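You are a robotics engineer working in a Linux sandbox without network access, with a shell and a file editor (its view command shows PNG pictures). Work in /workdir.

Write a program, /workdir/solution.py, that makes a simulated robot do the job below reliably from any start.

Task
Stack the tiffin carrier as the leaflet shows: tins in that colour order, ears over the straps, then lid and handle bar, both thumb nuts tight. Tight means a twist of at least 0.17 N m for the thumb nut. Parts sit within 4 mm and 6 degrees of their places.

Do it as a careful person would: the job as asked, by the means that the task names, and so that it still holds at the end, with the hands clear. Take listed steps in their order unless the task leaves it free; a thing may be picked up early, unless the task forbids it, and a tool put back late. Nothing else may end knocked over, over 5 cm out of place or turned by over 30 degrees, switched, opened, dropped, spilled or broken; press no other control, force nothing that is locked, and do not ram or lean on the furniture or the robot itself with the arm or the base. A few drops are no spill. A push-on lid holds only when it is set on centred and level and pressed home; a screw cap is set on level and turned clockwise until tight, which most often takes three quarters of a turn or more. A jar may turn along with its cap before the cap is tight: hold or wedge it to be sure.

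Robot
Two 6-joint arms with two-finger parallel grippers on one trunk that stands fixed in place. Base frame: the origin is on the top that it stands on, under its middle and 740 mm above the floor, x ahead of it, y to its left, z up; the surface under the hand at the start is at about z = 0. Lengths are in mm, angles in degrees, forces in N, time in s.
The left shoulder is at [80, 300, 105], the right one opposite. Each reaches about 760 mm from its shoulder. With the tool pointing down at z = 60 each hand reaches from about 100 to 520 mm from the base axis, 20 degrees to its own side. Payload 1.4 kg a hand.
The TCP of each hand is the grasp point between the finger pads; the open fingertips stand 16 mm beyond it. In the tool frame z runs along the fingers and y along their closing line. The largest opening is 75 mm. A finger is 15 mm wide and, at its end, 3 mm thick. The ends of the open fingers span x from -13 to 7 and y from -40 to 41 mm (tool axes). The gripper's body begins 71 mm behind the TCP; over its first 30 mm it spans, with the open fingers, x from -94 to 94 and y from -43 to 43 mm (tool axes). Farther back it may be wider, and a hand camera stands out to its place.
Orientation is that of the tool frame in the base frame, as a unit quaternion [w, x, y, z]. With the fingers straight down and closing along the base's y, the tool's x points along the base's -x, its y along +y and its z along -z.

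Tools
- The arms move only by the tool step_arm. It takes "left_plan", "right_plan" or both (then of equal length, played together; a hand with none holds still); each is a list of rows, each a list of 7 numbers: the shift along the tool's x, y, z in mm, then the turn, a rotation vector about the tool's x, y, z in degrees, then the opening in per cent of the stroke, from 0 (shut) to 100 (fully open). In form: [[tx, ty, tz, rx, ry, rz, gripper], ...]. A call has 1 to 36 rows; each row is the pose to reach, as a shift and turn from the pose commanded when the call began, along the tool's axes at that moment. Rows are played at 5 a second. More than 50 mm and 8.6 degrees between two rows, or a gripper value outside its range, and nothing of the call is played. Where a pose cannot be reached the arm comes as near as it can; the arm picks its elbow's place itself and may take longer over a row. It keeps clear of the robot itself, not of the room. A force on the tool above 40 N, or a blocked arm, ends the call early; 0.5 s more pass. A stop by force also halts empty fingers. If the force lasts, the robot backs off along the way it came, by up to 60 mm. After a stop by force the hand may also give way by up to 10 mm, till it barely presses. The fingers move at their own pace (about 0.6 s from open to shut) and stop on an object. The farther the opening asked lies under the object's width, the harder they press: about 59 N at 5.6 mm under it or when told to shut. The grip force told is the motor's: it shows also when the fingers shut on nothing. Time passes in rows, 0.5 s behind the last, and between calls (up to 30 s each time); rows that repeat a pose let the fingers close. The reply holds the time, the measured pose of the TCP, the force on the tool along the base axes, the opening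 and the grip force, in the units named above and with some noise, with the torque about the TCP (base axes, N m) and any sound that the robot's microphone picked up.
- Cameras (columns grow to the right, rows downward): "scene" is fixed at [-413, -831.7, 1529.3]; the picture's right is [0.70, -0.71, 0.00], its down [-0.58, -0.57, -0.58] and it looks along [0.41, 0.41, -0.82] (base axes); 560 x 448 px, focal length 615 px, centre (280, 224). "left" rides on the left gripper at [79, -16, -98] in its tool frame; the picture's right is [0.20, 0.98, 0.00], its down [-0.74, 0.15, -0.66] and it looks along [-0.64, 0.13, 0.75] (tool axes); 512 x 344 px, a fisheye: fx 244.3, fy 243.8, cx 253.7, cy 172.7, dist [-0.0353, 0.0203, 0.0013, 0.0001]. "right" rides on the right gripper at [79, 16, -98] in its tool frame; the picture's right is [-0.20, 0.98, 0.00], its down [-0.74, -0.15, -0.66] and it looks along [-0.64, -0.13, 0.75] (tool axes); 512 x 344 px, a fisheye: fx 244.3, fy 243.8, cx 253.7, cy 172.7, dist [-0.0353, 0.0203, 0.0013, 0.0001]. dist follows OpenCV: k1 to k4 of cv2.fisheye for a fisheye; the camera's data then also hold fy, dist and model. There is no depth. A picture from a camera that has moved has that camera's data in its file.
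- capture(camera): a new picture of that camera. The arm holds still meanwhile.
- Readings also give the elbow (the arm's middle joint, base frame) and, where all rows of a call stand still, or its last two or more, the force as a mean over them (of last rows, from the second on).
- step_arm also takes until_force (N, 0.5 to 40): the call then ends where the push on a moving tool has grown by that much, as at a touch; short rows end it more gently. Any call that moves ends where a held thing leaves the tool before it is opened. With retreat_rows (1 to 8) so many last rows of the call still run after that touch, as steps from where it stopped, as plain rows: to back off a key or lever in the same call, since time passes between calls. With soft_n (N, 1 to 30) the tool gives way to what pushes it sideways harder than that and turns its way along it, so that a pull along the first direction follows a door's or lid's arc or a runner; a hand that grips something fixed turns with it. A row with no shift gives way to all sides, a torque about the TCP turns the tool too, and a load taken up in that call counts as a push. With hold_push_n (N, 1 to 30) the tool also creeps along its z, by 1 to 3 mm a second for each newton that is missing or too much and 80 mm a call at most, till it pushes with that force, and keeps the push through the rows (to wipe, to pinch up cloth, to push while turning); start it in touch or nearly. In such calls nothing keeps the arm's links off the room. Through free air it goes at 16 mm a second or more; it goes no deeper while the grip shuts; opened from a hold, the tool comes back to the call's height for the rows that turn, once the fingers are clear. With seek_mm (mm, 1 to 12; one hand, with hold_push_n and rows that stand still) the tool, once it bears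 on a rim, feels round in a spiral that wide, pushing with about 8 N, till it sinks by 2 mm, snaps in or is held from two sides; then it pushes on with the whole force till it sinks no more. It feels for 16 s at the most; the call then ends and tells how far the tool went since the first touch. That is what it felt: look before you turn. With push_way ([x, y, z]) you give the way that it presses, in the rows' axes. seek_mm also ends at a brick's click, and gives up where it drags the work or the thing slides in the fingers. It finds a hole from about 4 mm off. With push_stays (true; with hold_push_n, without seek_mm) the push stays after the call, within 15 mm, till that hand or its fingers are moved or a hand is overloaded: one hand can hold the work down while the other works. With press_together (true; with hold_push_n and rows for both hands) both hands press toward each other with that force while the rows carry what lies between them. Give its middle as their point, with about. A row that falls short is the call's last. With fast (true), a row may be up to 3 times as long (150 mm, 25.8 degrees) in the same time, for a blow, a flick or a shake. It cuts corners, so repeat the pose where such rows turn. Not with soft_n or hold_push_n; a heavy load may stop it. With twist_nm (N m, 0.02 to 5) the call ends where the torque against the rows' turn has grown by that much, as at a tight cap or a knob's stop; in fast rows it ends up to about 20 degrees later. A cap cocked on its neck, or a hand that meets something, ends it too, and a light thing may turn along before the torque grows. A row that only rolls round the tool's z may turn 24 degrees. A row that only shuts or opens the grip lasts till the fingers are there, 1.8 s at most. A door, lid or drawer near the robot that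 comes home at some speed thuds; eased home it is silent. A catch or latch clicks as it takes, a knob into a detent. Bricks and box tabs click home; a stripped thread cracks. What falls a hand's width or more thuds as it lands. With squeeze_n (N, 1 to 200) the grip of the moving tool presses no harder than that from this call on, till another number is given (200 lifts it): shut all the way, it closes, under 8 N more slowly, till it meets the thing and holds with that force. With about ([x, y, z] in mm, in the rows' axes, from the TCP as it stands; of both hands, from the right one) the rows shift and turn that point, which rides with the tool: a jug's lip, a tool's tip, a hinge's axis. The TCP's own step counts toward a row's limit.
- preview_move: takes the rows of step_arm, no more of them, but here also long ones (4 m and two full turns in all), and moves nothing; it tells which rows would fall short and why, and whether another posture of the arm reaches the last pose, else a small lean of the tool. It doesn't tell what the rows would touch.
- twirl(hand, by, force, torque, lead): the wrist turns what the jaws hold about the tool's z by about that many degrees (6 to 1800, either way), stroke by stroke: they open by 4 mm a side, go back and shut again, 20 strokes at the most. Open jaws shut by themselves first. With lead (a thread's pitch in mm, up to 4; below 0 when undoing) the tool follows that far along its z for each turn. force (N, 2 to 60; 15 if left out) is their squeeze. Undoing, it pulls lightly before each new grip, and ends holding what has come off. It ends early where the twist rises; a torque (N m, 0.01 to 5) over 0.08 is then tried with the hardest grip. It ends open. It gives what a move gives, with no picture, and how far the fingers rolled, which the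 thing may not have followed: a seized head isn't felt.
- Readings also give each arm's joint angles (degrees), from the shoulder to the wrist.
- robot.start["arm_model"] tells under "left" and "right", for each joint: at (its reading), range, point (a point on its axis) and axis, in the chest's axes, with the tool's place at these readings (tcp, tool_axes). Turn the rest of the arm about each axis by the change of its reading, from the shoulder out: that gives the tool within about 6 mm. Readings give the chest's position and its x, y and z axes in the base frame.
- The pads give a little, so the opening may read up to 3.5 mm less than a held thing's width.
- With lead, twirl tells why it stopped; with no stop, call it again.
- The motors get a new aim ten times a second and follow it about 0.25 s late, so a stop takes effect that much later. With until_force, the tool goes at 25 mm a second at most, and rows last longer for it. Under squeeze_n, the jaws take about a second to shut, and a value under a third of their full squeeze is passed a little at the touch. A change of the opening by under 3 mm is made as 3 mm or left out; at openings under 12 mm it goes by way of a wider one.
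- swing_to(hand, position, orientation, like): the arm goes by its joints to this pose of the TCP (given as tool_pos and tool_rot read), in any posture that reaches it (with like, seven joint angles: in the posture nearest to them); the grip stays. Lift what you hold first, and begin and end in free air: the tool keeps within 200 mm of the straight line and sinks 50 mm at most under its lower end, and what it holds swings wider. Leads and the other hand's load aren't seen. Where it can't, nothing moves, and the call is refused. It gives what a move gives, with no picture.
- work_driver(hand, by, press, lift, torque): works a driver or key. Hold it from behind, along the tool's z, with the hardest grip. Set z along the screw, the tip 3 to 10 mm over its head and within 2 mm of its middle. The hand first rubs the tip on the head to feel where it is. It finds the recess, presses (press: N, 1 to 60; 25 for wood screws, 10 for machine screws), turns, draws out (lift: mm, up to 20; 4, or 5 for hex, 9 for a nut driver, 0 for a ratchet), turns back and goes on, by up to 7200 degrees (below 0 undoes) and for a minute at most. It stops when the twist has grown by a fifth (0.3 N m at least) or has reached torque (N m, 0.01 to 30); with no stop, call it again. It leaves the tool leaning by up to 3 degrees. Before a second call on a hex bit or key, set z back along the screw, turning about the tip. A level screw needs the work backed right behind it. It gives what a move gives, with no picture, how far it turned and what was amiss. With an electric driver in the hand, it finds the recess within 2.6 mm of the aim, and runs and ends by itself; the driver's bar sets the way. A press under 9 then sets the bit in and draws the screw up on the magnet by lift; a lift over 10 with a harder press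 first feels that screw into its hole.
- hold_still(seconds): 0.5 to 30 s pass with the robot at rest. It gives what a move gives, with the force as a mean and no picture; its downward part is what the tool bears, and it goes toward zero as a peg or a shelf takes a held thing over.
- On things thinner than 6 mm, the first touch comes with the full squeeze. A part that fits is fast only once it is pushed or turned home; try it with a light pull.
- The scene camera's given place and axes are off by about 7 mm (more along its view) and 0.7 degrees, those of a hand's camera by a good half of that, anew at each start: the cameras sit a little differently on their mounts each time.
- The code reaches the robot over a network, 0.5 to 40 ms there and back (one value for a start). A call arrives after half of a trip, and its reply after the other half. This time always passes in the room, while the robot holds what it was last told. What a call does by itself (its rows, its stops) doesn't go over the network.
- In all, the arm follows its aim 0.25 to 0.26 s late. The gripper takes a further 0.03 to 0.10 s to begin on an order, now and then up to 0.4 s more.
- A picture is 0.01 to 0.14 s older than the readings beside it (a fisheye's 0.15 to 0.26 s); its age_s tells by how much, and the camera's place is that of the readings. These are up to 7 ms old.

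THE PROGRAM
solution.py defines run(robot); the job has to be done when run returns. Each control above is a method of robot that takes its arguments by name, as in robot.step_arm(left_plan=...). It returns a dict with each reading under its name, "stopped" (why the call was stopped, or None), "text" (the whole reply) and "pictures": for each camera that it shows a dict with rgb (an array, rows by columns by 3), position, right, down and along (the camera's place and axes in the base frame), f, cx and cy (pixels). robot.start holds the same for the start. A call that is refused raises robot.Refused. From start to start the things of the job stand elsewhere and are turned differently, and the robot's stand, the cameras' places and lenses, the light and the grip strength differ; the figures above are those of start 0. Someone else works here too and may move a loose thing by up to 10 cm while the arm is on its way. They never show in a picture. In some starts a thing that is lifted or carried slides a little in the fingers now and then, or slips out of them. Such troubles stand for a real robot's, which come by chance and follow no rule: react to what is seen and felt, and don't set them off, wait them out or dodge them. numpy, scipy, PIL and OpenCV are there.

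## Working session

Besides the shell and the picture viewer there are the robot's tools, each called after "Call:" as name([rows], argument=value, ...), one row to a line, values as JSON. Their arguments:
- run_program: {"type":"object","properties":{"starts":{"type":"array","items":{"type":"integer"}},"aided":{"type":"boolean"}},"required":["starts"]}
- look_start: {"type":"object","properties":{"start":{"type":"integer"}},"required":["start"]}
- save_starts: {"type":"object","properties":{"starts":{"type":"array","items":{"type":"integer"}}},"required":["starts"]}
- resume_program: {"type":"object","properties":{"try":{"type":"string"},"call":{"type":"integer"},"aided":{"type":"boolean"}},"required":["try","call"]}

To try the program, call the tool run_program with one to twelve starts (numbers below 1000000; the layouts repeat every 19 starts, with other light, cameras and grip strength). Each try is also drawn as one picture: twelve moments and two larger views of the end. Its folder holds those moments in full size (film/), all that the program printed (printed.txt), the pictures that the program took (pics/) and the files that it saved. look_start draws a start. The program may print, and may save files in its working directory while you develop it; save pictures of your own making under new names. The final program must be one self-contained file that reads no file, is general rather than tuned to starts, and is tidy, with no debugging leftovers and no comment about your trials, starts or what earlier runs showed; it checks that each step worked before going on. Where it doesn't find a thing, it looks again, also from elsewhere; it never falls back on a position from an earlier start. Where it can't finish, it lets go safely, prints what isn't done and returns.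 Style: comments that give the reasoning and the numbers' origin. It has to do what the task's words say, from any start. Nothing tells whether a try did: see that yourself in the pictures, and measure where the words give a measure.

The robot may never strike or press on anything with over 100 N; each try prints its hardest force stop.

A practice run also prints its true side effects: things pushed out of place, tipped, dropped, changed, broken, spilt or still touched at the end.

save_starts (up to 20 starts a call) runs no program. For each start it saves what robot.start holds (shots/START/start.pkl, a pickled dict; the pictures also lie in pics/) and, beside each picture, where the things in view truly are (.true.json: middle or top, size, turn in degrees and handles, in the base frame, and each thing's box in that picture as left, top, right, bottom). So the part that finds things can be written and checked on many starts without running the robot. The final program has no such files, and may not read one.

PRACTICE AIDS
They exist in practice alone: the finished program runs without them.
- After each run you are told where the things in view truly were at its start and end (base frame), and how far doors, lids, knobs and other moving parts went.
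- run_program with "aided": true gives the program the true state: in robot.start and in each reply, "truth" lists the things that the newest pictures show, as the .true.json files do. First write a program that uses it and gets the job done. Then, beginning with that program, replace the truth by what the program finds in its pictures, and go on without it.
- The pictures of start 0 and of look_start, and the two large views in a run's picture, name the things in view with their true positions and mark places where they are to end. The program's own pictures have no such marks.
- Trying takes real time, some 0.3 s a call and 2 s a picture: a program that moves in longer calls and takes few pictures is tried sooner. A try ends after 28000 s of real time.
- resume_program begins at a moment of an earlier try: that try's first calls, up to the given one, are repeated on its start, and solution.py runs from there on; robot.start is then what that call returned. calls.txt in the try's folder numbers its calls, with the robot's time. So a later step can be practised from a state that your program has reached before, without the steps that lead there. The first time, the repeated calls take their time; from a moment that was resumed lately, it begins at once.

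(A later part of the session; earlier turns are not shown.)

```bash
cd /workdir; cat src/i_nut.py src/j_job.py
```

```text
# ---------------------------------------------------------------- turning a thumb nut

TIGHT = 0.17   # N m, as the task asks
NARROW = 14.0  # the least opening that the fingers go to directly


class Turner:
    """One hand at work on a nut that is on its stud.

    At this height the wrist can't point the fingers straight down, so rolling them would wrench the nut. Instead
    the leaning hand swings round the stud's axis, as a spanner would.
    """
    CLEAR = NUT.width + 12  # the opening between strokes
    LAST_STROKE = 30.0

    def __init__(self, hands, arm, nut):
        self.hands, self.world, self.arm, self.nut = hands, hands.world, hands.alone(arm), nut
        self.lean = None

    def grip_at(self, yaw):
        """Tool poses that hold the nut, a little above its middle so that the fingertips clear the bar."""
        axes = tool_axes(yaw, self.lean)
        return pose(axes, self.nut.middle() + NUT.MIDDLE + UP - axes @ FINGERTIP)

    def strokes(self):
        """The leans and headings of the clockwise strokes that the hand has room for, the longest first."""
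        arm, plans = self.arm, []
        yaws = heading(self.nut.middle() - arm.chain.base) + np.arange(67.5, -68, -7.5)
        for self.lean in range(16, 58, 3):
            q = arm.posture(raised(self.grip_at(yaws), 4))
            able = arm.chain.margin(q) > 4
            if able.any():
                able[able] = self.hands.room(arm, q[able], self.CLEAR, [self.nut]) > 4
            for stretch in np.split(np.arange(len(yaws)), np.flatnonzero(np.diff(able)) + 1):
                if able[stretch[0]] and np.ptp(yaws[stretch]) > self.LAST_STROKE:
                    plans.append((self.lean, yaws[stretch]))
        if not plans:
            raise Setback("the %s hand has no room to turn the thumb nut" % arm.hand)
        return sorted(plans, key=lambda plan: abs(plan[0] - 22) / 6 - len(plan[1]))

    def reach(self, yaw):
        """Bring the open fingers down round the nut."""
        self.hands.travel(self.arm, self.arm.posture(self.arm.above(self.grip_at(yaw), 35)), self.CLEAR)
        self.measure()
        self.arm.glide(self.grip_at(yaw))

    def measure(self):
        """Returns how high the nut stands above its seat, and the carrier's heading: a stroke may swing it."""
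        world, swung = self.world, carry(upright(self.nut.T[:3, 3]))[:, 5]
        for shift, turn in ((1, 0.5), (4, 5), (10, 25)):
            world.loosen(world.frame, shift ** 2 * NUDGED + turn ** 2 * np.outer(swung, swung))
            world.loosen(self.nut, shift * spread_of(0.1, 0.5, 0.2, 0))
            if self.nut in world.look(self.arm) and world.shows_stack(world.seen):
                return self.nut.T[2, 3] - NUT_SEAT, heading(world.frame.T[:3, 0])
        world.forget(self.nut)
        raise Setback("the thumb nut isn't to be seen on its stud")

    def swing(self, end, sink=0.0, **options):
        ahead = wrap(heading(self.arm.place()[:3, 1]) - 90 - end)
        yaws = end + np.linspace(ahead, 0, 2 + int(abs(ahead) / 7.6))[1:]
        self.arm.follow(self.arm.posture(raised(self.grip_at(yaws), -sink)), free=False, **options)

    def run_down(self):
        """Turn the nut until it is home, with a grip so light that it slips rather than drag the carrier round."""
        arm, (self.lean, yaws) = self.arm, self.strokes()[0]
        say("stroke", self.lean, np.ptp(yaws))  # dev
        self.reach(yaws.mean())
        self.swing(yaws[0])
        # The height is seen to 0.1 mm, so it is compared over as many strokes as make a turn.
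        states, span = [self.measure()], int(np.ceil(360 / np.ptp(yaws)))
        for _ in range(int(2 * span * THREAD / PITCH)):
            arm.grip(0, squeeze_n=8)
            try:
                # Aiming a little lower bears on the nut lightly, which starts and follows the thread.
                self.swing(yaws[-1], 1.0, twist_nm=TIGHT / 2)
                stiff = False
            except Halted:
                stiff = True
            arm.grip(self.CLEAR)
            self.swing(yaws[0])
            states.append(self.measure())
            heights, headings = np.transpose(states)
            say("nut height %.2f%s" % (heights[-1], "S" * stiff), self.nut.T[:2, 3], gap(arm.place(), self.grip_at(yaws[0]))[:3]); nut_truth()  # dev
            dragged = abs(wrap(headings[-1] - headings[-2])) > 4
            level = len(heights) > span and heights[-1 - span] - heights[-1] < PITCH / 3
            if heights[-1] < 1.5 and (stiff or dragged or level):
                return arm.rise(35)
            if abs(wrap(headings[-1] - headings[0])) > 20:
                break
        raise Setback("the thumb nut doesn't run down its stud")

    def plan_steadying(self, helper):
        """Where to begin the last strokes, and a pose in which the helper's fingertips bear on the lid meanwhile."""
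        arm, count = self.arm, 6000
        yaw, lean, roll, around = CHANCE.uniform([-180, 10, -90, 0], [180, 80, 90, 360], (count, 4)).T
        axes = tool_axes(yaw, lean) @ spin(2, roll)
        corners = apply(pose(axes), [corner for corner in np.vstack(finger_hulls(NARROW)) if corner[2] > 0])
        lowest = corners[np.arange(count), np.argmin(corners[..., 2], axis=1)]
        tools = pose(axes, self.world.lid.middle() + spin(2, around) @ LID.SHOULDER - lowest)
        for self.lean, yaws in self.strokes()[::2]:
            starts = yaws[yaws > yaws[-1] + self.LAST_STROKE - 1]
            # The hand leans back from where it looks, so the more it faces the helper, the more room that has.
            for first in sorted(starts, key=lambda yaw: flat(yaw) @ (self.nut.middle() - helper.chain.base))[::3]:
                stroke = self.grip_at(first - np.linspace(0, self.LAST_STROKE, 3))
                arm.reserved = list(arm.posture(np.array([arm.above(stroke[0], 35), *stroke])))
                # Steep fingers can press harder.
                index = self.hands.best(helper, [raised(tools, 14), raised(tools, 40)], lean / 8 + (roll / 60) ** 2, NARROW, ())
                arm.reserved = []
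                if index is not None:
                    return first, tools[index]
        raise Setback("the %s hand has no room to steady the carrier" % helper.hand)

    def steady(self, helper, tool):
        """Bear on the lid: under its own weight alone, the carrier turns along from about 0.2 N m."""
        frame = self.world.frame
        on_frame = inv(frame.place()) @ tool
        self.hands.travel(self.hands.alone(helper), helper.posture(raised(tool, 40)), NARROW)
        self.world.loosen(frame, NUDGED)
        if not self.world.shows_stack(self.world.look(helper)):
            raise Setback("the carrier isn't where it was")
        helper.glide(raised(frame.place() @ on_frame, 3))
        helper.settle(raised(frame.place() @ on_frame, 1), 2)
        helper.press(-9 * UP)
        feel(helper, "press"); say(helper.middle() - tool[:3, 3], "lean", 180 - tilt(tool))  # dev

    def twists(self, first):
        """Make a last stroke in steps of 2 degrees, telling after each the twist (N m) about the nut's axis."""
        arm = self.arm
        for yaw in first - np.arange(2, self.LAST_STROKE + 1, 2):
            arm.follow(arm.posture(self.grip_at([yaw])), free=False)
            lever = (arm.middle() - self.nut.middle()) / 1000
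            yield (arm.feels("torque") + np.cross(lever, arm.feels("contact_force")))[2]

    def wrench(self, first, friction, enough):
        """One stroke with the hardest grip, which ends when the twist is enough. Returns the most that it came to."""
        felt, top = [0.0] * 4, 0.0
        self.arm.settle(self.grip_at(first), 1.2)
        self.arm.grip(0, squeeze_n=200)
        for twist in self.twists(first):
            # Under load, single readings stray by up to 0.2 N m.
            felt.append(twist - friction)
            top = max(top, np.median(felt[-5:]))
            if top > enough:
                break
        say("twist", np.array(felt[4:]), "friction %.2f" % friction)  # dev
        self.arm.grip(self.CLEAR)
        return top

    def tighten(self):
        arm, helper = self.arm, self.hands.other(self.arm)
        first, tool = self.plan_steadying(helper)
        self.steady(helper, tool)
        self.reach(first)
        # The motors tell their own friction as twist, too: a stroke with open fingers shows how much.
        friction, twist, stood = np.percentile(list(self.twists(first)), 75), 0.0, heading(self.world.frame.T[:3, 0])
        # That friction may differ by 0.07 N m under load; twice as much is aimed for, if the carrier stands for it.
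        sure, ample = TIGHT + 0.07, TIGHT + 0.14
        for _ in range(24):
            self.swing(first)
            turned = abs(wrap(self.measure()[1] - stood))
            nut_truth(); say("turned %.1f" % turned)  # dev
            if twist > (sure if turned > 5 else ample) or turned > 12:
                break
            twist = max(twist, self.wrench(first, friction, ample))
        helper.glide(raised(helper.place(), 30), free=False)
        arm.rise(35)
        self.hands.park(arm)
        if twist < sure:
            raise Setback("the thumb nut doesn't get tight")


# ---------------------------------------------------------------- the job

HOVER = 5.0  # a part is aimed from this high above what it goes onto


class Job(Handling):
    """The steps of the leaflet. The right arm assembles; the left one brings what lies too far away."""

    def __init__(self, robot):
        super().__init__(World(robot))
        self.right, self.left = self.world.arms
        self.hues, self.looks_in_vain = [], 0

    def survey(self):
        """Look over the table with both hands' cameras, which also tells how far off the arms' readings are."""
        world = self.world
        for arm in world.arms:
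            arm.glide(pose(tool_axes(0, 40), arm.middle() + [-20, 0, 150]), 30)
        for arm, spots in ((self.right, [(340, -150), (330, -330), (230, -330), (330, 20), (340, -150)]),
                           (self.left, [(330, 100), (380, 230), (280, 60)])):
            eyes = []
            for spot in spots:
                self.view(self.alone(arm), [*spot, 20], 280, 380, eyes[-1:], steepness=45)
                eyes.append(arm.camera.middle())
        for part in world.parts:
            self.find(part)
        world.settling = False
        self.level_spots = [part.middle() for part in world.tins]

    def read_leaflet(self):
        """Put the tins in the order of the coloured bands in the drawing of the finished carrier."""
        leaflet, eyes = self.world.leaflet, []
        for _ in range(4):
            leaflet.tints = {}
            bands = apply(leaflet.place(), np.vstack(LEAFLET.swatches(None)))
            self.view(self.alone(self.right), bands, 200, 340, eyes, steepness=20, without=[leaflet])
            eyes.append(self.right.camera.middle())
            self.hues = [leaflet.hue(band) for band in range(3)]
            if self.sort_tins(0) > 0.8:
                return
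            for tin in self.world.tins:
                self.examine(tin)
        raise Setback("the leaflet's colours can't be matched to the tins")

    def sort_tins(self, level):
        """Put the tins from this level up in the leaflet's order. Returns the worst match of hues (1: the same)."""
        orders = list(permutations(self.world.tins[level:]))
        fits = np.array([[tin.hue() @ hue for tin, hue in zip(order, self.hues[level:])] for order in orders])
        best = np.argmax(fits.sum(1))
        self.world.tins[level:] = orders[best]
        say("order", fits[best])  # dev
        return fits[best].min()

    def bring(self, part, seat, heights):
        """Get the part into the right hand and above the frame. Returns its seat, turned as the hold needs it."""
        frame, right = self.world.frame, self.right
        self.find(frame)
        if part.T is None or part.credit < 1 or part.shape is NUT:
            self.examine(part)
        for _ in range(4):
            uses = [frame.place() @ raised(seat, height) for height in heights]
            if tilt(part.place()) < 10 and self.plan_hold(self.alone(right), part, uses):
                break
            arm = self.alone(self.nearer(part.middle()))
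            self.take(arm, part)
            self.set_down(arm)
        seat = seat @ self.take(self.alone(right), part, uses)
        # First clear above the studs, in case the frame has been moved.
        self.looks_in_vain = 0
        for _ in range(3):
            goal = self.tool_at(raised(seat, heights[-1]))
            self.travel(right, right.posture(right.above(goal, 25 * (part.shape is TIN))))
            self.watch()
            if apart(goal[:3, 3], self.tool_at(seat)[:3, 3]) < 4:
                return seat
        raise Setback("the frame doesn't stand still")

    def tool_at(self, place):
        """The tool's pose that has the held part at this place on the frame."""
        return self.world.frame.place() @ place @ inv(self.right.held.T)

    def on_frame(self, part):
        return inv(self.world.frame.place()) @ part.place()

    def watch(self):
        if not self.sees_load(self.right):
            raise Setback("the %s isn't to be seen in the hand" % self.right.held.name)
        self.looks_in_vain = 0 if self.world.shows_stack(self.world.seen) else self.looks_in_vain + 1
        if self.looks_in_vain >= 3:
            raise Setback("the frame isn't where it was")

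    def mate(self, meeting, points, play):
        """Start the held part onto the frame. At `meeting` these points of it just reach what they go over.

        `play` is what they have to spare there, along and across the frame. The arm gives by 1 mm or more for each
        newton, so a miss presses with a few newtons only.
        """
        arm, frame, points, play = self.right, self.world.frame, np.array(points, float), np.array(play)
        self.watch()
        arm.glide(arm.above(self.tool_at(meeting), HOVER + 1), 4)
        # The pictures may mislead, mostly along the line of sight. Each miss rules out some of these errors.
        sight = unit(apply(inv(frame.place() @ meeting), arm.camera.middle())[:2])
        errors = CHANCE.normal(0, 0.5, (800, 2)) + CHANCE.normal(0, 1.2, (800, 1)) * sight
        chances, shift = np.ones(len(errors)), np.zeros(2)

        def would_fit(off):
            return np.exp(-np.linalg.norm((off + errors) / play, axis=-1) ** 4)

        for _ in range(16):
            goal = frame.place() @ upright([*shift, 0]) @ meeting
            for _ in range(3):
                self.watch()
                if arm.aim(goal, points, 0.6 * play, HOVER) < 2:
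                    break
            arm.dip(arm.landing(goal, points)[0] * arm.per_degree() + 5.5)
            say("dipped", shift, (apply(inv(meeting) @ self.on_frame(arm.held), points) - points).ravel(), arm.reply["right_contact_force"])  # dev
            self.world.loosen(frame, NUDGED)
            self.watch()
            off = apply(self.on_frame(arm.held), points) - apply(meeting, points)
            say("  seen", off.ravel())  # dev
            if off[:, 2].max() < -2.5:
                return
            arm.dip(off[:, 2].min() - HOVER)
            self.world.loosen(frame, NUDGED)
            chances *= 1 - 0.85 * np.prod([would_fit(each) for each in off[:, :2]], axis=0)
            shift = -errors[np.argmax(would_fit(-errors[:, None]) @ chances)]
        raise Setback("the %s doesn't go on" % arm.held.name)

    def lower(self, seat):
        """Slide the held part down onto its seat, press it home lightly, let go and see that it sits."""
        arm, part, frame = self.right, self.right.held, self.world.frame
        top = arm.place()
        if self.on_frame(part)[2, 3] > seat[2, 3] + 15:
            arm.glide(self.tool_at(raised(seat, 8)), free=False)
            self.world.loosen(frame, 4 * NUDGED)
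            self.watch()
            say("  near", gap(seat, self.on_frame(part)), arm.reply["right_contact_force"])  # dev
            arm.settle(self.tool_at(raised(seat, 8)), 1.2)
        arm.glide(self.tool_at(raised(seat, -5)), 3, free=False)
        self.world.loosen(frame, NUDGED)
        self.watch()
        say("  down", gap(seat, self.on_frame(part)), arm.reply["right_contact_force"])  # dev
        if self.on_frame(part)[2, 3] < seat[2, 3] - 3:
            raise Setback("nothing bears the %s" % part.name)
        self.let_go(arm, frame, part.shape.width)
        self.world.loosen(frame, NUDGED)
        self.world.look(arm)
        if top[2, 3] > arm.middle()[2]:
            arm.glide(top, 25)
        if not self.sits(part, seat):
            raise Setback("the %s doesn't sit right" % part.name)

    def sits(self, part, seat):
        """Whether the part is seen down on its seat all round. One that was lost above the frame is tried there."""
        world, frame, eyes, shown = self.world, self.world.frame, [], False
        self.find(frame)
        off = apply(inv(frame.place() @ seat), part.whereabouts())
        if apart(off, 0) > 40 or off[2] < -20:
            return False
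        if part.T is None:
            world.assume(part, seat, spread_of(2, 4, 3, 1), frame)
        world.hand_over(part, frame, spread_of(1, 1, 1, 0.5))
        for _ in range(3):
            shown |= part in self.view(self.alone(self.right), apply(part.place(), part.shape.balls[:, :3]),
                                       *part.shape.close, eyes, without=world.stack())
            eyes.append(self.right.camera.middle())
            rise = (apply(part.T, part.shape.balls[:, :3]) - apply(seat, part.shape.balls[:, :3]))[:, 2].max()
            say("  sits", part.name, shown, gap(seat, part.T), "rise %.1f" % rise)  # dev
            # The task allows 4 mm; a nut may already be down its thread.
            if shown and apart(part.T[:3, 3], seat[:3, 3]) < 3.5 and -THREAD - 3.5 < rise < 3.5:
                return True
        world.hand_over(part, None, 0)
        if not shown:
            world.forget(part)
        return False

    def stack_tin(self, level):
        z = TIN_SEATS[level]
        if self.sits(self.world.tins[level], upright(z * UP)):
            return
        self.find(self.world.tins[level])
        self.sort_tins(level)
        studs, straps = (top - TIN.EAR_FOOT - z for top in (FRAME.STUD_TOP, FRAME.STRAP_TOP))
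        seat = self.bring(self.world.tins[level], upright(z * UP), [0, studs / 3, 2 * studs / 3, studs + 18])
        ears = [[s * SPAN, 0, TIN.EAR_FOOT] for s in BOTH]
        # An ear has 1 mm to spare on each side of a strap; along its slot, the stud leaves it 5 mm.
        self.mate(raised(seat, studs), ears, (1, 3))
        self.mate(raised(seat, straps), ears, (3, 1))
        self.lower(seat)

    def put_lid(self):
        lid, seat = self.world.lid, upright(LID_SEAT * UP)
        if not self.sits(lid, seat):
            self.lower(self.bring(lid, seat, [0, 55]))

    def put_bar(self):
        bar, seat, studs = self.world.bar, upright(BAR_SEAT * UP), FRAME.STUD_TOP - BAR_SEAT
        if not self.sits(bar, seat):
            seat = self.bring(bar, seat, [0, studs + 18])
            # Its holes have 0.5 mm to spare, and the studs' rounded tips add about as much.
            self.mate(raised(seat, studs), [[s * SPAN, 0, 0] for s in BOTH], (0.9, 0.9))
            self.lower(seat)

    def screw_on(self, nut):
        """Set a nut on a free stud, the farther one first, and run it down."""
        world, arm = self.world, self.right
        placed = [other.T[0, 3] for other in world.nuts if other.parent is world.frame and other is not nut]
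        studs = [[s * SPAN, 0, NUT_SEAT + THREAD] for s in BOTH if all(s * x < 0 for x in placed)]
        seat = upright(max(studs, key=lambda point: apart(apply(world.frame.place(), point), arm.chain.base)))
        if nut.parent is not world.frame and not any(self.sits(nut, upright(stud)) for stud in studs):
            top = FRAME.STUD_TOP - seat[2, 3]
            seat = self.bring(nut, seat, [0, top + 18])
            self.mate(raised(seat, top), [[0, 0, 0]], (0.7, 0.7))
            self.lower(seat)
        Turner(self, arm, nut).run_down()

    def tighten(self, nut):
        """The hand on the nut's side of the carrier turns it, which leaves the other one room to steady that."""
        if nut.parent is not self.world.frame:
            self.screw_on(nut)
        middle = self.world.frame.middle()
        leftward = unit(unit(self.left.chain.base - middle) - unit(self.right.chain.base - middle))
        # Where it is about even, chance decides, so that a new try may have the hands the other way round.
        on_left = (nut.middle() - middle) @ leftward / SPAN > CHANCE.uniform(0.2, 0.6)
        Turner(self, self.left if on_left else self.right, nut).tighten()

    def steps(self):
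        ordinals, nuts = ("first", "second", "third"), self.world.nuts
        return ([("find the parts", self.survey), ("read the leaflet", self.read_leaflet)]
                + [("stack the %s tin" % ordinals[level], partial(self.stack_tin, level)) for level in range(3)]
                + [("put on the lid", self.put_lid), ("put on the handle bar", self.put_bar)]
                + [("screw on the %s nut" % nth, partial(self.screw_on, nut)) for nth, nut in zip(ordinals, nuts)]
                + [("tighten the %s nut" % nth, partial(self.tighten, nut)) for nth, nut in zip(ordinals, nuts)])

    def persist(self, step):
        """Try a step until it has worked, with both hands made free before each new try. False if it never did."""
        for attempt in range(7):
            try:
                if attempt:
                    self.recover()
                step()
                checkpoint(self)  # dev
                return True
            except (Setback, self.right.robot.Refused, np.linalg.LinAlgError) as setback:
                print("Setback: %s." % setback)
                say("SETBACK", setback, [f.name for f in traceback.extract_tb(setback.__traceback__)][1:])  # dev
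        return False

    def stand_back(self):
        self.recover()
        for arm in self.world.arms:
            self.park(arm)


def run(robot):
    job = Job(robot)
    steps = job.steps()
    while steps and job.persist(steps[0][1]):
        steps.pop(0)
    if not job.persist(job.stand_back):
        steps.append(("get the hands clear", job.stand_back))
    if steps:
        print("Not done: %s." % ", ".join(name for name, _ in steps))
    else:
        print("The tiffin carrier is stacked and both thumb nuts are tight.")
```

```bash
cd /workdir; cat src/c_view.py src/d_find.py
```

```text
# ---------------------------------------------------------------- pictures

def traits(rgb):
    """Per colour, how much it is what each kind of edge has on its inner side (ANY has no such trait)."""
    r, g, b = rgb[..., 0], rgb[..., 1], rgb[..., 2]
    top, low = np.maximum(np.maximum(r, g), b), np.minimum(np.minimum(r, g), b)
    # The constants in the divisors keep the grain of dark pixels from passing for colour.
    light = 0.5 * np.log(np.maximum(r + g + b, 0) + 30)
    gold = np.minimum(r, g)
    return np.stack([0 * r, -light, light, (low - top) / (top + 20),
                     np.maximum(g - np.maximum(r, b), 0) / (g + 20), (gold - b) / (gold + 20)], -1)


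def contrast(inner, outer, kind):
    """How well the colours on an edge's two sides suit its kind: about 0.1 or more at a clear edge."""
    kind = np.broadcast_to(kind, inner.shape[:-1])
    signed = np.take_along_axis(traits(inner) - traits(outer), kind[..., None], -1)[..., 0]
    plain = np.abs(inner - outer).sum(-1) / ((inner + outer).sum(-1) + 60)
    return np.where(kind == ANY, plain, signed)


# A finger in the tool frame, measured in the other hand's pictures: at each z, the x of its back edge
# and its thickness. Its front edge, on the camera's side, runs straight.
FINGER = [(16, -5, 2.5), (-10, -30, 6.5), (-35, -62, 16), (-42, -94, 19), (-62, -94, 22)]
FINGER_FRONT = 7.0


def finger_hulls(opening):
    """Convex pieces of the gripper in the tool frame, as its own and the other hand's camera show it."""
    hulls = [[[x, y, z] for x in (-94, 7) for y in (-48, 48) for z in (-62, -110)]]
    for side in (-1, 1):
        for piece in (FINGER[:2], FINGER[1:3], FINGER[2:]):
            hulls.append([[x, side * (opening / 2 + y), z] for z, back, thick in piece
                          for x in (back, FINGER_FRONT) for y in (0, thick)])
    return [np.array(h, float) for h in hulls]


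class View:
    """One picture of a hand camera. T is the camera's pose in the base frame, as best known."""

    def __init__(self, picture, gain=1.0):
        self.rgb = cv2.GaussianBlur(picture["rgb"].astype(np.float32) * np.float32(gain), (0, 0), 0.6)
        self.focal = np.array([picture["f"], picture["fy"]])
        self.centre = np.array([picture["cx"], picture["cy"]])
        self.bend = np.r_[np.asarray(picture["dist"])[::-1], 1.0]
        axes = np.array([picture["right"], picture["down"], picture["along"]]).T
        self.T = pose(Rotation.from_matrix(axes).as_matrix(), picture["position"])
        rows, columns = np.indices(self.rgb.shape[:2])
        # The lens's image circle ends about 262 px from the centre.
        self.free = (np.hypot(columns - self.centre[0], rows - self.centre[1]) < 256).astype(np.uint8)
        self.free[:3] = self.free[-3:] = self.free[:, :3] = self.free[:, -3:] = 0

    def mask_gripper(self, mount, opening):
        for hull in finger_hulls(opening):
            corners = apply(inv(mount), hull)
            for face in ConvexHull(corners).simplices:
                rim = np.concatenate([np.linspace(corners[face[i - 1]], corners[face[i]], 6) for i in range(3)])
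                outline = np.round(self.pixels(rim)).astype(np.int32)
                cv2.fillPoly(self.free, [outline], 0)
                cv2.polylines(self.free, [outline], True, 0, 4)

    def pixels(self, points):
        """Where points given in the camera's own frame show."""
        off = np.maximum(np.hypot(points[..., 0], points[..., 1]), 1e-9)
        angle = np.arctan2(off, points[..., 2])
        scale = angle * np.polyval(self.bend, np.minimum(angle, 1.6) ** 2) / off
        return points[..., :2] * scale[..., None] * self.focal + self.centre

    def project(self, points):
        return self.pixels((np.asarray(points, float) - self.T[:3, 3]) @ self.T[:3, :3])

    def on_level(self, uv, z):
        """The point at height z that a pixel shows; NaN above the horizon."""
        m = (np.asarray(uv, float) - self.centre) / self.focal
        angle = bent = np.maximum(np.linalg.norm(m, axis=-1, keepdims=True), 1e-9)
        for _ in range(5):
            angle = bent / np.polyval(self.bend, angle ** 2)
        ray = np.concatenate([m * np.sin(angle) / bent, np.cos(angle)], -1) @ self.T[:3, :3].T
        reach = (z - self.T[2, 3]) / ray[..., 2:]
        return self.T[:3, 3] + ray * np.where(reach > 0, reach, np.nan)

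    def shows(self, uv):
        at = np.clip(np.round(np.nan_to_num(uv)), 0, np.array(self.free.shape[::-1]) - 1).astype(int)
        return self.free[at[..., 1], at[..., 0]] > 0

    def colours(self, uv, how=cv2.INTER_LINEAR):
        spots = np.asarray(uv, np.float32).reshape(-1, 2)
        grid = np.pad(spots, ((0, 1024 - len(spots) % 1024), (0, 0))).reshape(-1, 1024, 2)
        found = cv2.remap(self.rgb, grid, None, how, borderMode=cv2.BORDER_REPLICATE)
        return found.reshape(-1, 3)[:len(spots)].reshape(np.shape(uv)[:-1] + (3,))

    def patch(self, T, rows):
        """The colours at those of a part's points that the picture shows."""
        uv = self.project(apply(T, rows[:, :3]))
        return self.colours(uv)[self.shows(uv)]

    def lay(self, rows, T):
        """Pixels and outward picture normals of edge samples of a part at T (one pose or many)."""
        M = inv(self.T) @ T
        uv, ahead, off = (self.pixels(apply(M, rows[:, :3] + 0.1 * step))
                          for step in (0, rows[:, 3:6], rows[:, 6:9]))
        normal = unit(ahead - uv)[..., ::-1] * [1, -1]
        return uv, normal * np.where(((off - uv) * normal).sum(-1, keepdims=True) < 0, -1, 1)

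    def slopes(self, rows, T, normal):
        """How far (px, outward) each edge sample moves for each component of a nudge of its part."""
        uv = self.project(apply(T, rows[:, None, :3] + 0.01 * np.vstack([np.zeros(3), np.eye(3)])))
        shift = ((uv[:, 1:] - uv[:, :1]) * normal[:, None]).sum(-1) / 0.01
        return np.c_[shift, np.radians(np.cross(rows[:, :3], shift))]

    def rate(self, rows, uv, normal, width):
        """Per edge sample, from 0 to 1, whether the picture has such an edge within width pixels."""
        fit = contrast(self.colours(uv - width * normal), self.colours(uv + width * normal), rows[:, 9].astype(int))
        return np.clip(fit / 0.2, -0.3, 1) * self.shows(uv)

    def trace(self, kinds, uv, normal, reach):
        """For each edge sample the offset (px, outward) of the likeliest edge near it, and its strength."""
        steps = np.arange(-reach - 2, reach + 2.1, 0.5)
        spots = uv[:, None] + steps[:, None] * normal[:, None]
        beside = (normal[:, ::-1] * [1, -1])[:, None]
        profile = sum(self.colours(spots + k * beside, cv2.INTER_CUBIC) for k in (-1, 0, 1)) / 3
        slope = np.linalg.norm(profile[:, 4:-2] - profile[:, 2:-4], axis=-1)
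        suits = np.clip(np.max([share * contrast(profile[:, :-6], profile[:, 6:], kind) for kind, share in kinds], 0) / 0.06, 0, 1)
        strength = (slope / (slope + 12) * suits)[:, 1:-1]
        before, here, after = slope[:, :-2], slope[:, 1:-1], slope[:, 2:]
        offset = steps[4:-4] + 0.25 * (after - before) / np.maximum(2 * here - before - after, 1e-6)
        strength = strength * ((here >= before) & (here > after)) * self.shows(spots[:, 4:-4])
        best = np.argmax(strength * np.exp(-(steps[4:-4] / reach) ** 2), axis=1)[:, None]
        return np.take_along_axis(offset, best, 1)[:, 0], np.take_along_axis(strength, best, 1)[:, 0]


# ---------------------------------------------------------------- finding parts in a picture

class Sighting:
    """A part's pose as fitted to one picture's edges.

    T: the pose; weight: how firmly the edges fix a nudge of it (inverse covariance); pull: the nudge that they
    would still make but for the expectation; count: edge samples in view; share: how many of them were found.
    """

    def __init__(self, view, shape, T, spread, blockers, reaches=(6, 4, 3, 2, 2), expected=None, held=False):
        expected = T if expected is None else expected
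        stiffness = np.linalg.inv(spread)
        self.T, self.count, self.share, self.merit = T, 0, 0.0, 0.0
        for reach in reaches:
            rows, uv, normal = in_view(view, shape, self.T, blockers)
            if len(rows) < 10:
                return
            # A held part is known to be there, but any colour may be behind it.
            kinds = [(rows[:, 9:].astype(int), 1)] + held * [(ANY, 0.6)]
            offset, strength = view.trace(kinds, uv, normal, reach)
            slopes = view.slopes(rows, self.T, normal)
            sure = rows[:, 9] != ANY
            back, step = gap(self.T, expected), np.zeros(6)
            # The band in which edges count narrows from pass to pass, so that strangers drop out.
            for band in np.linspace(reach / 2, max(reach / 5, 0.5), 5):
                # 0.35 px is the scatter of a clear edge about the fitted outline.
                trust = strength * np.where(sure, 1, 0.4) / (1 + ((offset - slopes @ step) / band) ** 2) ** 2 / 0.35 ** 2
                self.weight = slopes.T @ (slopes * trust[:, None])
                step = np.linalg.solve(self.weight + stiffness, slopes.T @ (trust * offset) + stiffness @ back)
            self.T = self.T @ nudge(step)
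        left = offset - slopes @ step
        self.pull = np.linalg.solve(self.weight + 1e-4 * np.eye(6), slopes.T @ (trust * left))
        self.rows, self.found = rows, (np.abs(left) < 0.9) & (strength > 0.2)
        groups = [self.found[group] for group in shape.groups(rows)]
        self.count = sum(map(len, groups))
        # Two samples are allowed each group, so that one of which little shows doesn't decide.
        self.share = min((group.sum() + 2) / (len(group) + 2) for group in groups)
        self.merit = (strength * np.exp(-(left / 0.7) ** 2) * np.where(sure, 1, 0.4)).sum() / np.where(sure, 1, 0.4).sum()

    def turn(self, degrees):
        """Restate it for the part turned about its own axis by an angle that doesn't change its look."""
        self.T = self.T @ upright(0 * UP, degrees)
        back = carry(upright(0 * UP, -degrees))
        self.weight, self.pull = back @ self.weight @ back.T, back @ self.pull
        self.rows[:, :3] = self.rows[:, :3] @ back[:3, :3].T


def in_view(view, shape, T, blockers):
    """The edge samples of a part at T that the picture should show, with their pixels and normals."""
    eye = apply(inv(T), view.T[:3, 3])
    rows = shape.edges(eye)
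    uv, normal = view.lay(rows, T)
    keep = view.shows(uv)
    if keep.any():
        points = apply(T, rows[:, :3])
        for solid in shape.solids:
            keep &= ~solid.hides(eye, rows[:, :3], -0.3)
        for solid in blockers:
            keep &= ~solid.hides(view.T[:3, 3], points, 0.4)
    return rows[keep], uv[keep], normal[keep]


def best_of(view, rows, poses, width, count=1):
    """The poses at which the picture has most of these edges."""
    score = view.rate(rows, *view.lay(rows, poses), width).sum(-1)
    return poses[np.argsort(-score)[:count]]


def fit_near(view, shape, T, doubt, blockers, held=False):
    """The best fit of a part that is at T but for this doubt (a covariance); None if too little of it shows."""
    rows, _, normal = in_view(view, shape, T, blockers)
    telling = rows[np.any(shape.groups(rows), axis=0)]
    if len(telling) < 18:
        return None
    slopes = view.slopes(rows, T, normal)
    blur = np.sqrt(((slopes @ doubt) * slopes).sum(1).max())
    loose = 4 * doubt + spread_of(1, 0.5, 0.3, 1)
    best = Sighting(view, shape, T, loose, blockers, (8, 6, 4, 3, 2, 2) if blur > 2 else (4, 3, 2, 2), T, held)

    def or_better(guesses):
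        others = [Sighting(view, shape, guess, loose, blockers, (4, 3, 2, 2), T, held) for guess in guesses]
        return max(best, *others, key=lambda sighting: sighting.merit * min(sighting.count, len(telling)))

    if best.share < 0.85 and blur > 1:
        tries = T @ nudge(CHANCE.multivariate_normal(np.zeros(6), 2 * doubt, 2000, check_valid="ignore"))
        best = or_better(best_of(view, telling[::1 + len(telling) // 100], tries, 1.8, 4))
    if held and shape is TIN:
        # A grip turns a tin by some degrees. Its rim fits at any turn: only the sides of an ear tell which it is.
        ears = rows[(np.abs(rows[:, 0]) > 61) & (np.abs(rows[:, 7]) > 0.9)]
        best = or_better(best_of(view, ears, best.T @ upright(0 * UP, np.arange(-15, 15, 0.25)), 1.5))
    return best if best.count >= 18 else None


def outline_peaks(view, shape, level, middle, span, count):
    """Scores and places of the best matches of a part's outline, as it lies level with its underside at `level`.

    The picture is redrawn as seen from above, where the outline has the same size everywhere.
    """
    pitch, rows = 1.25, shape.outline
    steps = np.arange(-span - 80, span + 80, pitch)
    spots = np.stack([*np.meshgrid(middle[0] + steps, middle[1] + steps), np.zeros((len(steps),) * 2)], -1)
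    spots[..., 2] = level + rows[0, 2]
    uv = view.project(spots).astype(np.float32)
    top = traits(cv2.remap(view.rgb, uv, None, cv2.INTER_LINEAR)).astype(np.float32)
    shown = view.shows(uv)
    slopes = {}
    for kind in set(rows[:, 9].astype(int)):
        smooth = cv2.GaussianBlur(top[..., kind], (0, 0), 0.7)
        dx, dy = (cv2.Sobel(smooth, cv2.CV_32F, *order, scale=1 / 8) for order in ((1, 0), (0, 1)))
        # Any edge that is clearly above the grain (0.012 a pixel) counts alike; only its direction matters.
        scale = shown / (np.hypot(dx, dy) + np.float32(0.012))
        slopes[kind] = dx * scale, dy * scale

    @lru_cache(maxsize=None)
    def answer(kind, angle):
        way = flat(angle).astype(np.float32)
        agree = np.maximum(-(slopes[kind][0] * way[0] + slopes[kind][1] * way[1]), 0) ** 3
        return np.pad(cv2.dilate(agree, np.ones((5, 5), np.uint8))[::2, ::2], 40)

    size, peaks = (len(steps) + 1) // 2, []
    for yaw in np.arange(0, 180, 4.0) if shape is BAR else [0.0]:
        score = np.zeros((size, size), np.float32)
        for row in rows:
            column, line_ = np.round(spin(2, yaw)[:2] @ row[:3] / pitch / 2).astype(int) + 40
            angle = round((heading(row[6:9]) + yaw) / 22.5) % 16 * 22.5
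            score += answer(int(row[9]), angle)[line_:line_ + size, column:column + size]
        score = cv2.blur(score, (2, 2)) / len(rows)
        for at in np.argwhere((score > 0.15) & (score == cv2.dilate(score, np.ones((9, 9), np.uint8)))):
            peaks.append((float(score[tuple(at)]), upright([*spots[tuple(2 * at)][:2] - pitch, level], yaw)))
    return distinct(peaks, count)


def distinct(peaks, count):
    """The best few of scored poses that lie at different places."""
    kept = []
    for score, T in sorted(peaks, key=lambda peak: -peak[0]):
        if len(kept) < count and all(apart(T[:3, 3], other[:3, 3]) > 20 for _, other in kept):
            kept.append((score, T))
    return kept


def spread_of(level, height, lean, turn):
    """Covariance of a nudge from its standard deviations: across, upward (mm), in tilt and in turn (degrees)."""
    return np.diag(np.array([level, level, height, lean, lean, turn], float) ** 2)


def work_out(view, shape, T, blockers):
    """The sighting that a match of the outline at T leads to, with the part's turn or tilt settled."""
    if shape is NUT:
        return work_out_nut(view, T[:3, 3], blockers)
    if shape not in (TIN, FRAME):
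        return Sighting(view, shape, T, spread_of(20, 20, 4, 10), blockers, (10, 8, 6, 4, 3, 2, 2))
    # The round outline first, then the turn at which ears or straps show best. The frame stands on the table.
    height, lean = (20, 4) if shape is TIN else (3, 0.4)
    T = Sighting(view, shape, T, spread_of(20, height, lean, 0.1), blockers, (8, 5, 3)).T
    turns = [T @ upright(0 * UP, yaw) for yaw in np.arange(0, 180, 2.0)]
    rated = [view.rate(*in_view(view, shape, turn, ()), 1.5) for turn in turns]
    best = np.argsort([-(score - 0.3).sum() for score in rated])[:3]
    seen = [Sighting(view, shape, turns[i], spread_of(20, height, lean, 10), blockers, (4, 3, 2, 2)) for i in best]
    if shape is FRAME:
        seen += filter(None, [fit_near(view, shape, turns[best[0]], spread_of(1, 2, 0.4, 2), blockers)])
    return max(seen, key=lambda sighting: sighting.merit)


def brass_peaks(view):
    """Where patches of brass of a nut's size are. Wood has under 0.3 of that trait, brass about 0.55."""
    _, _, stats, middles = cv2.connectedComponentsWithStats((traits(view.rgb)[..., BRASS] > 0.41) * view.free)
    points = view.on_level(middles, 14.0)
    area = stats[:, cv2.CC_STAT_AREA] * (np.linalg.norm(points - view.T[:3, 3], axis=1) / view.focal[0]) ** 2
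    # A nut shows 290 square mm from the side and 560 at most.
    return [(1.0, upright(point)) for point in points[(area > 200) & (area < 800)]]


def work_out_nut(view, middle, blockers):
    """A nut may lie any way up: its shadow for each way is laid over the patch, and the best ones are fitted."""
    eye, index = view.T[:3, 3], np.arange(160)
    span = 17 * view.focal[0] / np.linalg.norm(middle - eye)
    uv = view.project(middle) + np.mgrid[-1:1:25j, -1:1:25j].reshape(2, -1).T * span
    behind = view.on_level(uv, -30.0)
    brass = np.clip((traits(view.colours(uv))[:, BRASS] - 0.39) / 0.1, -1, 1)
    # Axes spread evenly over the sphere, by the golden angle.
    axes = spin(2, 137.5 * index) @ spin(1, np.degrees(np.arccos(1 - 2 * index / index[-1])))
    poses = pose(axes, middle - axes @ NUT.MIDDLE)
    cover = [brass[np.any([solid.moved(T).hides(eye, behind, 0) for solid in NUT.solids], axis=0)].sum() for T in poses]
    guesses = []
    for T in poses[np.argsort(cover)[:-50:-1]]:
        if all(T[:3, 2] @ other[:3, 2] < 0.88 for other in guesses):
            guesses.append(T)
    seen = [Sighting(view, NUT, T, spread_of(3, 3, 20, 0.1), blockers, (4, 3, 2, 2)) for T in guesses[:10]]
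    # From the side, a flipped nut looks much the same, but one upside down is unlikely.
    return max(seen, key=lambda sighting: sighting.merit * sighting.share - 0.08 * (tilt(sighting.T) > 105))


def leaflet_peaks(view):
    """The likeliest places of the leaflet, which stands at the back of the table and faces the robot."""
    x, y, yaw = np.mgrid[420:640:10, -400:400:10, -24:25:6].reshape(3, -1)
    poses = upright(np.c_[x, y, 0 * x], yaw)
    poses = poses[view.shows(view.project((poses @ LEAFLET.SHEET @ [*LEAFLET.LID_AT, 0, 1])[:, :3]))]
    return [(1.0, T) for T in best_of(view, LEAFLET.outline[::2], poses, 5, 3)] if len(poses) else []
```

```bash
cd /workdir; cat dev/build.sh dev/ed.py dev/y2.py dev/harness.py dev/events.py dev/truthcmp.py dev/t11.py
```

```text
#!/bin/sh
# usage: dev/build.sh [extra dev files]; without arguments builds the final program (lines ending in "# dev" dropped)
cd /workdir
if [ $# -eq 0 ]; then cat src/*.py | grep -v '# dev$' > solution.py; else cat src/*.py dev/harness.py "$@" > solution.py; fi
python3 -m py_compile solution.py && wc -l solution.py
def sub(f,a,b):
    f='/workdir/'+(f if '/' in f else 'src/'+f); s=open(f).read(); assert s.count(a)==1,(f,s.count(a),a); open(f,'w').write(s.replace(a,b))
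def between(f,a,b,new):
    """replace from the start of a up to (not including) b; b=None: to the end"""
    f='/workdir/'+(f if '/' in f else 'src/'+f); s=open(f).read(); assert s.count(a)==1,(f,s.count(a),a); i=s.index(a); j=len(s) if b is None else s.index(b,i+len(a)); open(f,'w').write(s[:i]+new+s[j:])

def run(robot):
    robot = Recorder(robot)
    job = restore(open('/workdir/dev/resume.txt').read().strip(), robot) if robot.start['clock'] > 0 else Job(robot)
    job.world.__dict__.setdefault('seen', {}); job.looks_in_vain = 0
    steps = job.steps()[getattr(job, 'done', 0):]
    try:
        while steps and job.persist(steps[0][1]):
            steps.pop(0)
        job.persist(job.stand_back)
        print("left:", [n for n, _ in steps][:1])
    except Exception:
        say(traceback.format_exc()[-900:]); print("CRASH")
    report(job.world)


# ================================================================ development harness (not in the final program)
import pickle, time, os, io, sys, traceback

SHAPES = dict(FRAME=FRAME, TIN=TIN, LID=LID, BAR=BAR, NUT=NUT, LEAFLET=LEAFLET)
TRUE_NAMES = {TIN: 'tiffin tin', FRAME: 'tiffin carrier frame', LID: 'tiffin lid', BAR: 'handle bar', NUT: 'thumb nut', LEAFLET: 'tiffin carrier leaflet'}
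np.set_printoptions(precision=2, suppress=True, linewidth=200, floatmode='fixed')
DEV = dict(n=0, clock=0.0, out='.', log=None, truth={}, overlay=True)


def say(*a):
    if DEV['log'] is None:
        DEV['log'] = open(DEV['out'] + '/dev.txt', 'w')
    print('%d %.0fs' % (DEV['n'], DEV['clock']), *a, file=DEV['log'], flush=True)


class Recorder:
    def __init__(self, robot):
        self.robot, self.start, self.Refused = robot, robot.start, robot.Refused
        self.file = open('calls.pkl', 'wb')
        self.put('start', {}, robot.start)

    def put(self, name, kw, r):
        r = dict(r)
        r['pictures'] = {k: {**p, 'rgb': cv2.imencode('.png', np.asarray(p['rgb']))[1]} for k, p in r.get('pictures', {}).items()}
        pickle.dump((name, kw, r), self.file); self.file.flush()

    def __getattr__(self, name):
        def call(**kw):
            DEV['n'] += 1
            try:
                r = getattr(self.robot, name)(**kw)
            except self.Refused as e:
                self.put(name, kw, {'refused': str(e)}); say('REFUSED', name, e)
                raise
            self.put(name, kw, r); noted(name, r)
            return r
        return call


KNOWN_KEYS = ('tool_pos', 'tool_rot', 'contact_force', 'torque', 'gripper_width', 'finger_force', 'joint angles', 'elbow', 'chest', 'clock', 'text', 'pictures', 'truth', 'taken', 'joints allow', 'arm_model', 'mean force', 'stops so far')


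def noted(name, r):
    DEV['clock'] = r.get('clock', DEV['clock'])
    extra = {k: v for k, v in r.items() if v is not None and not any(w in k for w in KNOWN_KEYS)}
    if extra: say('NOTE', name, extra)
    if name == 'capture': DEV['truth'] = r.get('truth') or []


def overlay(world, view, seen, s=2):
    im = cv2.resize(np.clip(view.rgb[..., ::-1], 0, 255).astype(np.uint8), None, fx=s, fy=s, interpolation=cv2.INTER_CUBIC)
    def put(uv, col):
        for u in np.round((uv + .5) * s - .5).astype(int):
            if 0 <= u[0] < im.shape[1] and 0 <= u[1] < im.shape[0]: cv2.circle(im, tuple(map(int, u)), 1, col, -1)
    for p in world.known():
        if p in seen:
            uv = view.project(apply(p.place(), seen[p].rows[:, :3])); put(uv[seen[p].found], (255, 255, 0)); put(uv[~seen[p].found], (0, 0, 255))
        else:
            put(in_view(view, p.shape, p.place(), world.solids([p]))[1], (255, 0, 255))
    return im[::-1, ::-1].copy()


_look = World.look


def dev_look(self, arm, *a, **k):
    t = time.process_time()
    seen = _look(self, arm, *a, **k)
    say('look', arm.hand[0], '%.1f' % (time.process_time() - t), ' '.join('%s%d:%.2f/%d/%.0f%s' % (p.name.split()[-1][:3], self.parts.index(p), s.share, s.count, s.surprise, 'M' * int(getattr(s, 'moved', 0))) for p, s in seen.items()), '|', ' '.join('%s%d:%.2f/%d/%.0f' % (p.name.split()[-1][:3], self.parts.index(p), s.share, s.count, getattr(s, 'surprise', -1)) for p, s in self.failed))
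    self.failed = []
    if DEV['overlay']:
        os.makedirs(DEV['out'] + '/ov', exist_ok=True)
        cv2.imwrite(DEV['out'] + '/ov/%04d.jpg' % DEV['n'], overlay(self, self.view, seen), [cv2.IMWRITE_JPEG_QUALITY, 88])
    if DEV.get('hook'): DEV['hook'](self, arm, seen)
    return seen


World.look = dev_look


class Saver(pickle.Pickler):
    def persistent_id(self, o):
        if isinstance(o, Shape): return next(k for k, v in SHAPES.items() if v is o)
        if isinstance(o, type) and globals().get(o.__name__) is o and o.__module__ == __name__: return o.__name__
        if type(o).__name__ in ('Recorder', 'Replayer'): return 'ROBOT'


class Loader(pickle.Unpickler):
    def persistent_load(self, k):
        return DEV['robot'] if k == 'ROBOT' else globals()[k]


def checkpoint(job):
    job.done = getattr(job, 'done', 0) + 1
    say('CHECKPOINT', job.done)
    if DEV['out'] == '/tmp': return
    os.makedirs(DEV['out'] + '/ck', exist_ok=True)
    with open(DEV['out'] + '/ck/%d.pkl' % DEV['n'], 'wb') as f: Saver(f).dump((job, CHANCE.bit_generator.state))


def restore(path, robot):
    DEV['robot'] = robot
    job, CHANCE.bit_generator.state = Loader(open(path, 'rb')).load()
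    DEV['n'] = int(os.path.basename(path)[:-4])
    return job


def report(world):
    for a in world.arms: say(a.hand, 'stand', gap(pose(None, a.chain.base), a.parent.T), 'off', a.offset, 'bend', a.bend, 'cam', a.camera.T[:3, 3], '+-', np.sqrt(world.spread.diagonal()[a.camera.at][:3]), 'fr', a.friction)
    for p in world.parts:
        say(p.name, None if p.T is None else (p.middle().round(1).tolist(), round(heading(p.place()[:3, 0]), 1), round(float(tilt(p.place())), 1)))


def nut_truth(label=''):
    say('TRUTH', label, [(t['name'][:5], t['centre'], t['yaw'], t['tilt'], *[(k, v) for k, v in t.items() if k not in ('name', 'centre', 'yaw', 'tilt', 'size', 'foot_top_z')]) for t in DEV['truth'] if t['name'] in ('thumb nut', 'handle bar') and t['centre'][2] > 100])


def feel(arm, label=''):
    r = arm.reply
    say(label, 'F', r[arm.hand + '_contact_force'], 'T', r[arm.hand + '_torque'], 'Tz %.3f' % (read_pose(r, arm.hand)[:3, 2] @ r[arm.hand + '_torque']), 'w', arm.width, r[arm.hand + '_finger_force'], 'q', arm.q.round(0).astype(int), r['stopped'] or '')


def log_events():
    depth = [0]
    def wrap_(name):
        inner = getattr(World, name)
        def outer(self, *a):
            if not depth[0] and DEV.get('events'):
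                enc = lambda x: ('B', self.bodies.index(x)) if isinstance(x, Body) else x
                pickle.dump((DEV['n'], name, [enc(x) for x in a], self.settling, [(arm.q, arm.travelled.copy(), arm.width) for arm in self.arms], [f.name for f in traceback.extract_stack()[-9:-1]]), DEV['events']); DEV['events'].flush()
            depth[0] += 1
            try: return inner(self, *a)
            finally: depth[0] -= 1
        setattr(World, name, outer)
    for name in ('loosen', 'hand_over', 'assume', 'forget', 'look', 'search_stack'): wrap_(name)


log_events()


def truth_pose(part):
    h = {TIN: 22.5, FRAME: 86.5, NUT: 7, LID: 13.5, BAR: 21.8, LEAFLET: 130}[part.shape]
    ts = [t for t in DEV['truth'] if t['name'] == TRUE_NAMES[part.shape]]
    if not ts or part.T is None: return None
    c = apply(part.place(), [0, 0, h])
    return c, min(ts, key=lambda t: np.linalg.norm(c - t['centre']))


def rel_error(W, p):
    """(estimate - truth) of a part in the frame's axes, yaw error, true place, true yaw, tilts."""
    a, b = truth_pose(p), truth_pose(W.frame)
    if a and b:
        (c, t), (_, f) = a, b
        y = heading(W.frame.place()[:3, 0]); fy = y + wrap(f['yaw'] - y, 180)
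        tr = apply(inv(upright([*f['centre'][:2], 0], fy)), t['centre'])
        return apply(inv(W.frame.place()), c) - tr, 0 if p.shape.round else wrap(heading(p.place()[:3, 0]) - y - t['yaw'] + fy, 180), tr, wrap(t['yaw'] - fy, 180), t['tilt'], f['tilt']
# dry run of the whole job on the kinematic fake
__name__='x'
exec(open('/workdir/dev/t6.py').read())
_s=Turner.measure
def see_nut(s): s.nut.T[2,3]=max(NUT_SEAT,s.nut.T[2,3]-3); return _s(s)
Turner.measure=see_nut
_w=Turner.twists
def twists(s,*a):
    for t in _w(s,*a): yield 1.0*(s.arm.opening==0)
Turner.twists=twists
_l=Handling.let_go
def let_go(s,*a): _l(s,*a); DEV['w']=0
Handling.let_go=let_go
_lo=Job.lower
def lower(s,seat):
    p=s.right.held; s.right.glide(s.tool_at(seat)); s.let_go(s.right,s.world.frame,p.shape.width); p.T=seat.copy(); assert s.sits(p,seat)
Job.lower=lower
_st=Turner.steady
def steady(s,h,t): print('   ',s.arm.hand,'lean',s.lean,'helper lean %.0f'%(180-tilt(t)),end=''); _st(s,h,t); h.follow(h.posture(t)[None])
Turner.steady=steady
for n in map(int,sys.argv[1:]):
    job=fake_job(n); t=time.process_time(); say('=====',n)
    steps=job.steps()[2:]
    while steps and job.persist(steps[0][1]): steps.pop(0)
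    print(n,[s[0] for s in steps][:1],job.persist(job.stand_back),'%.0fs cpu, %.0fs sim'%(time.process_time()-t,job.right.robot.t),flush=True)
```

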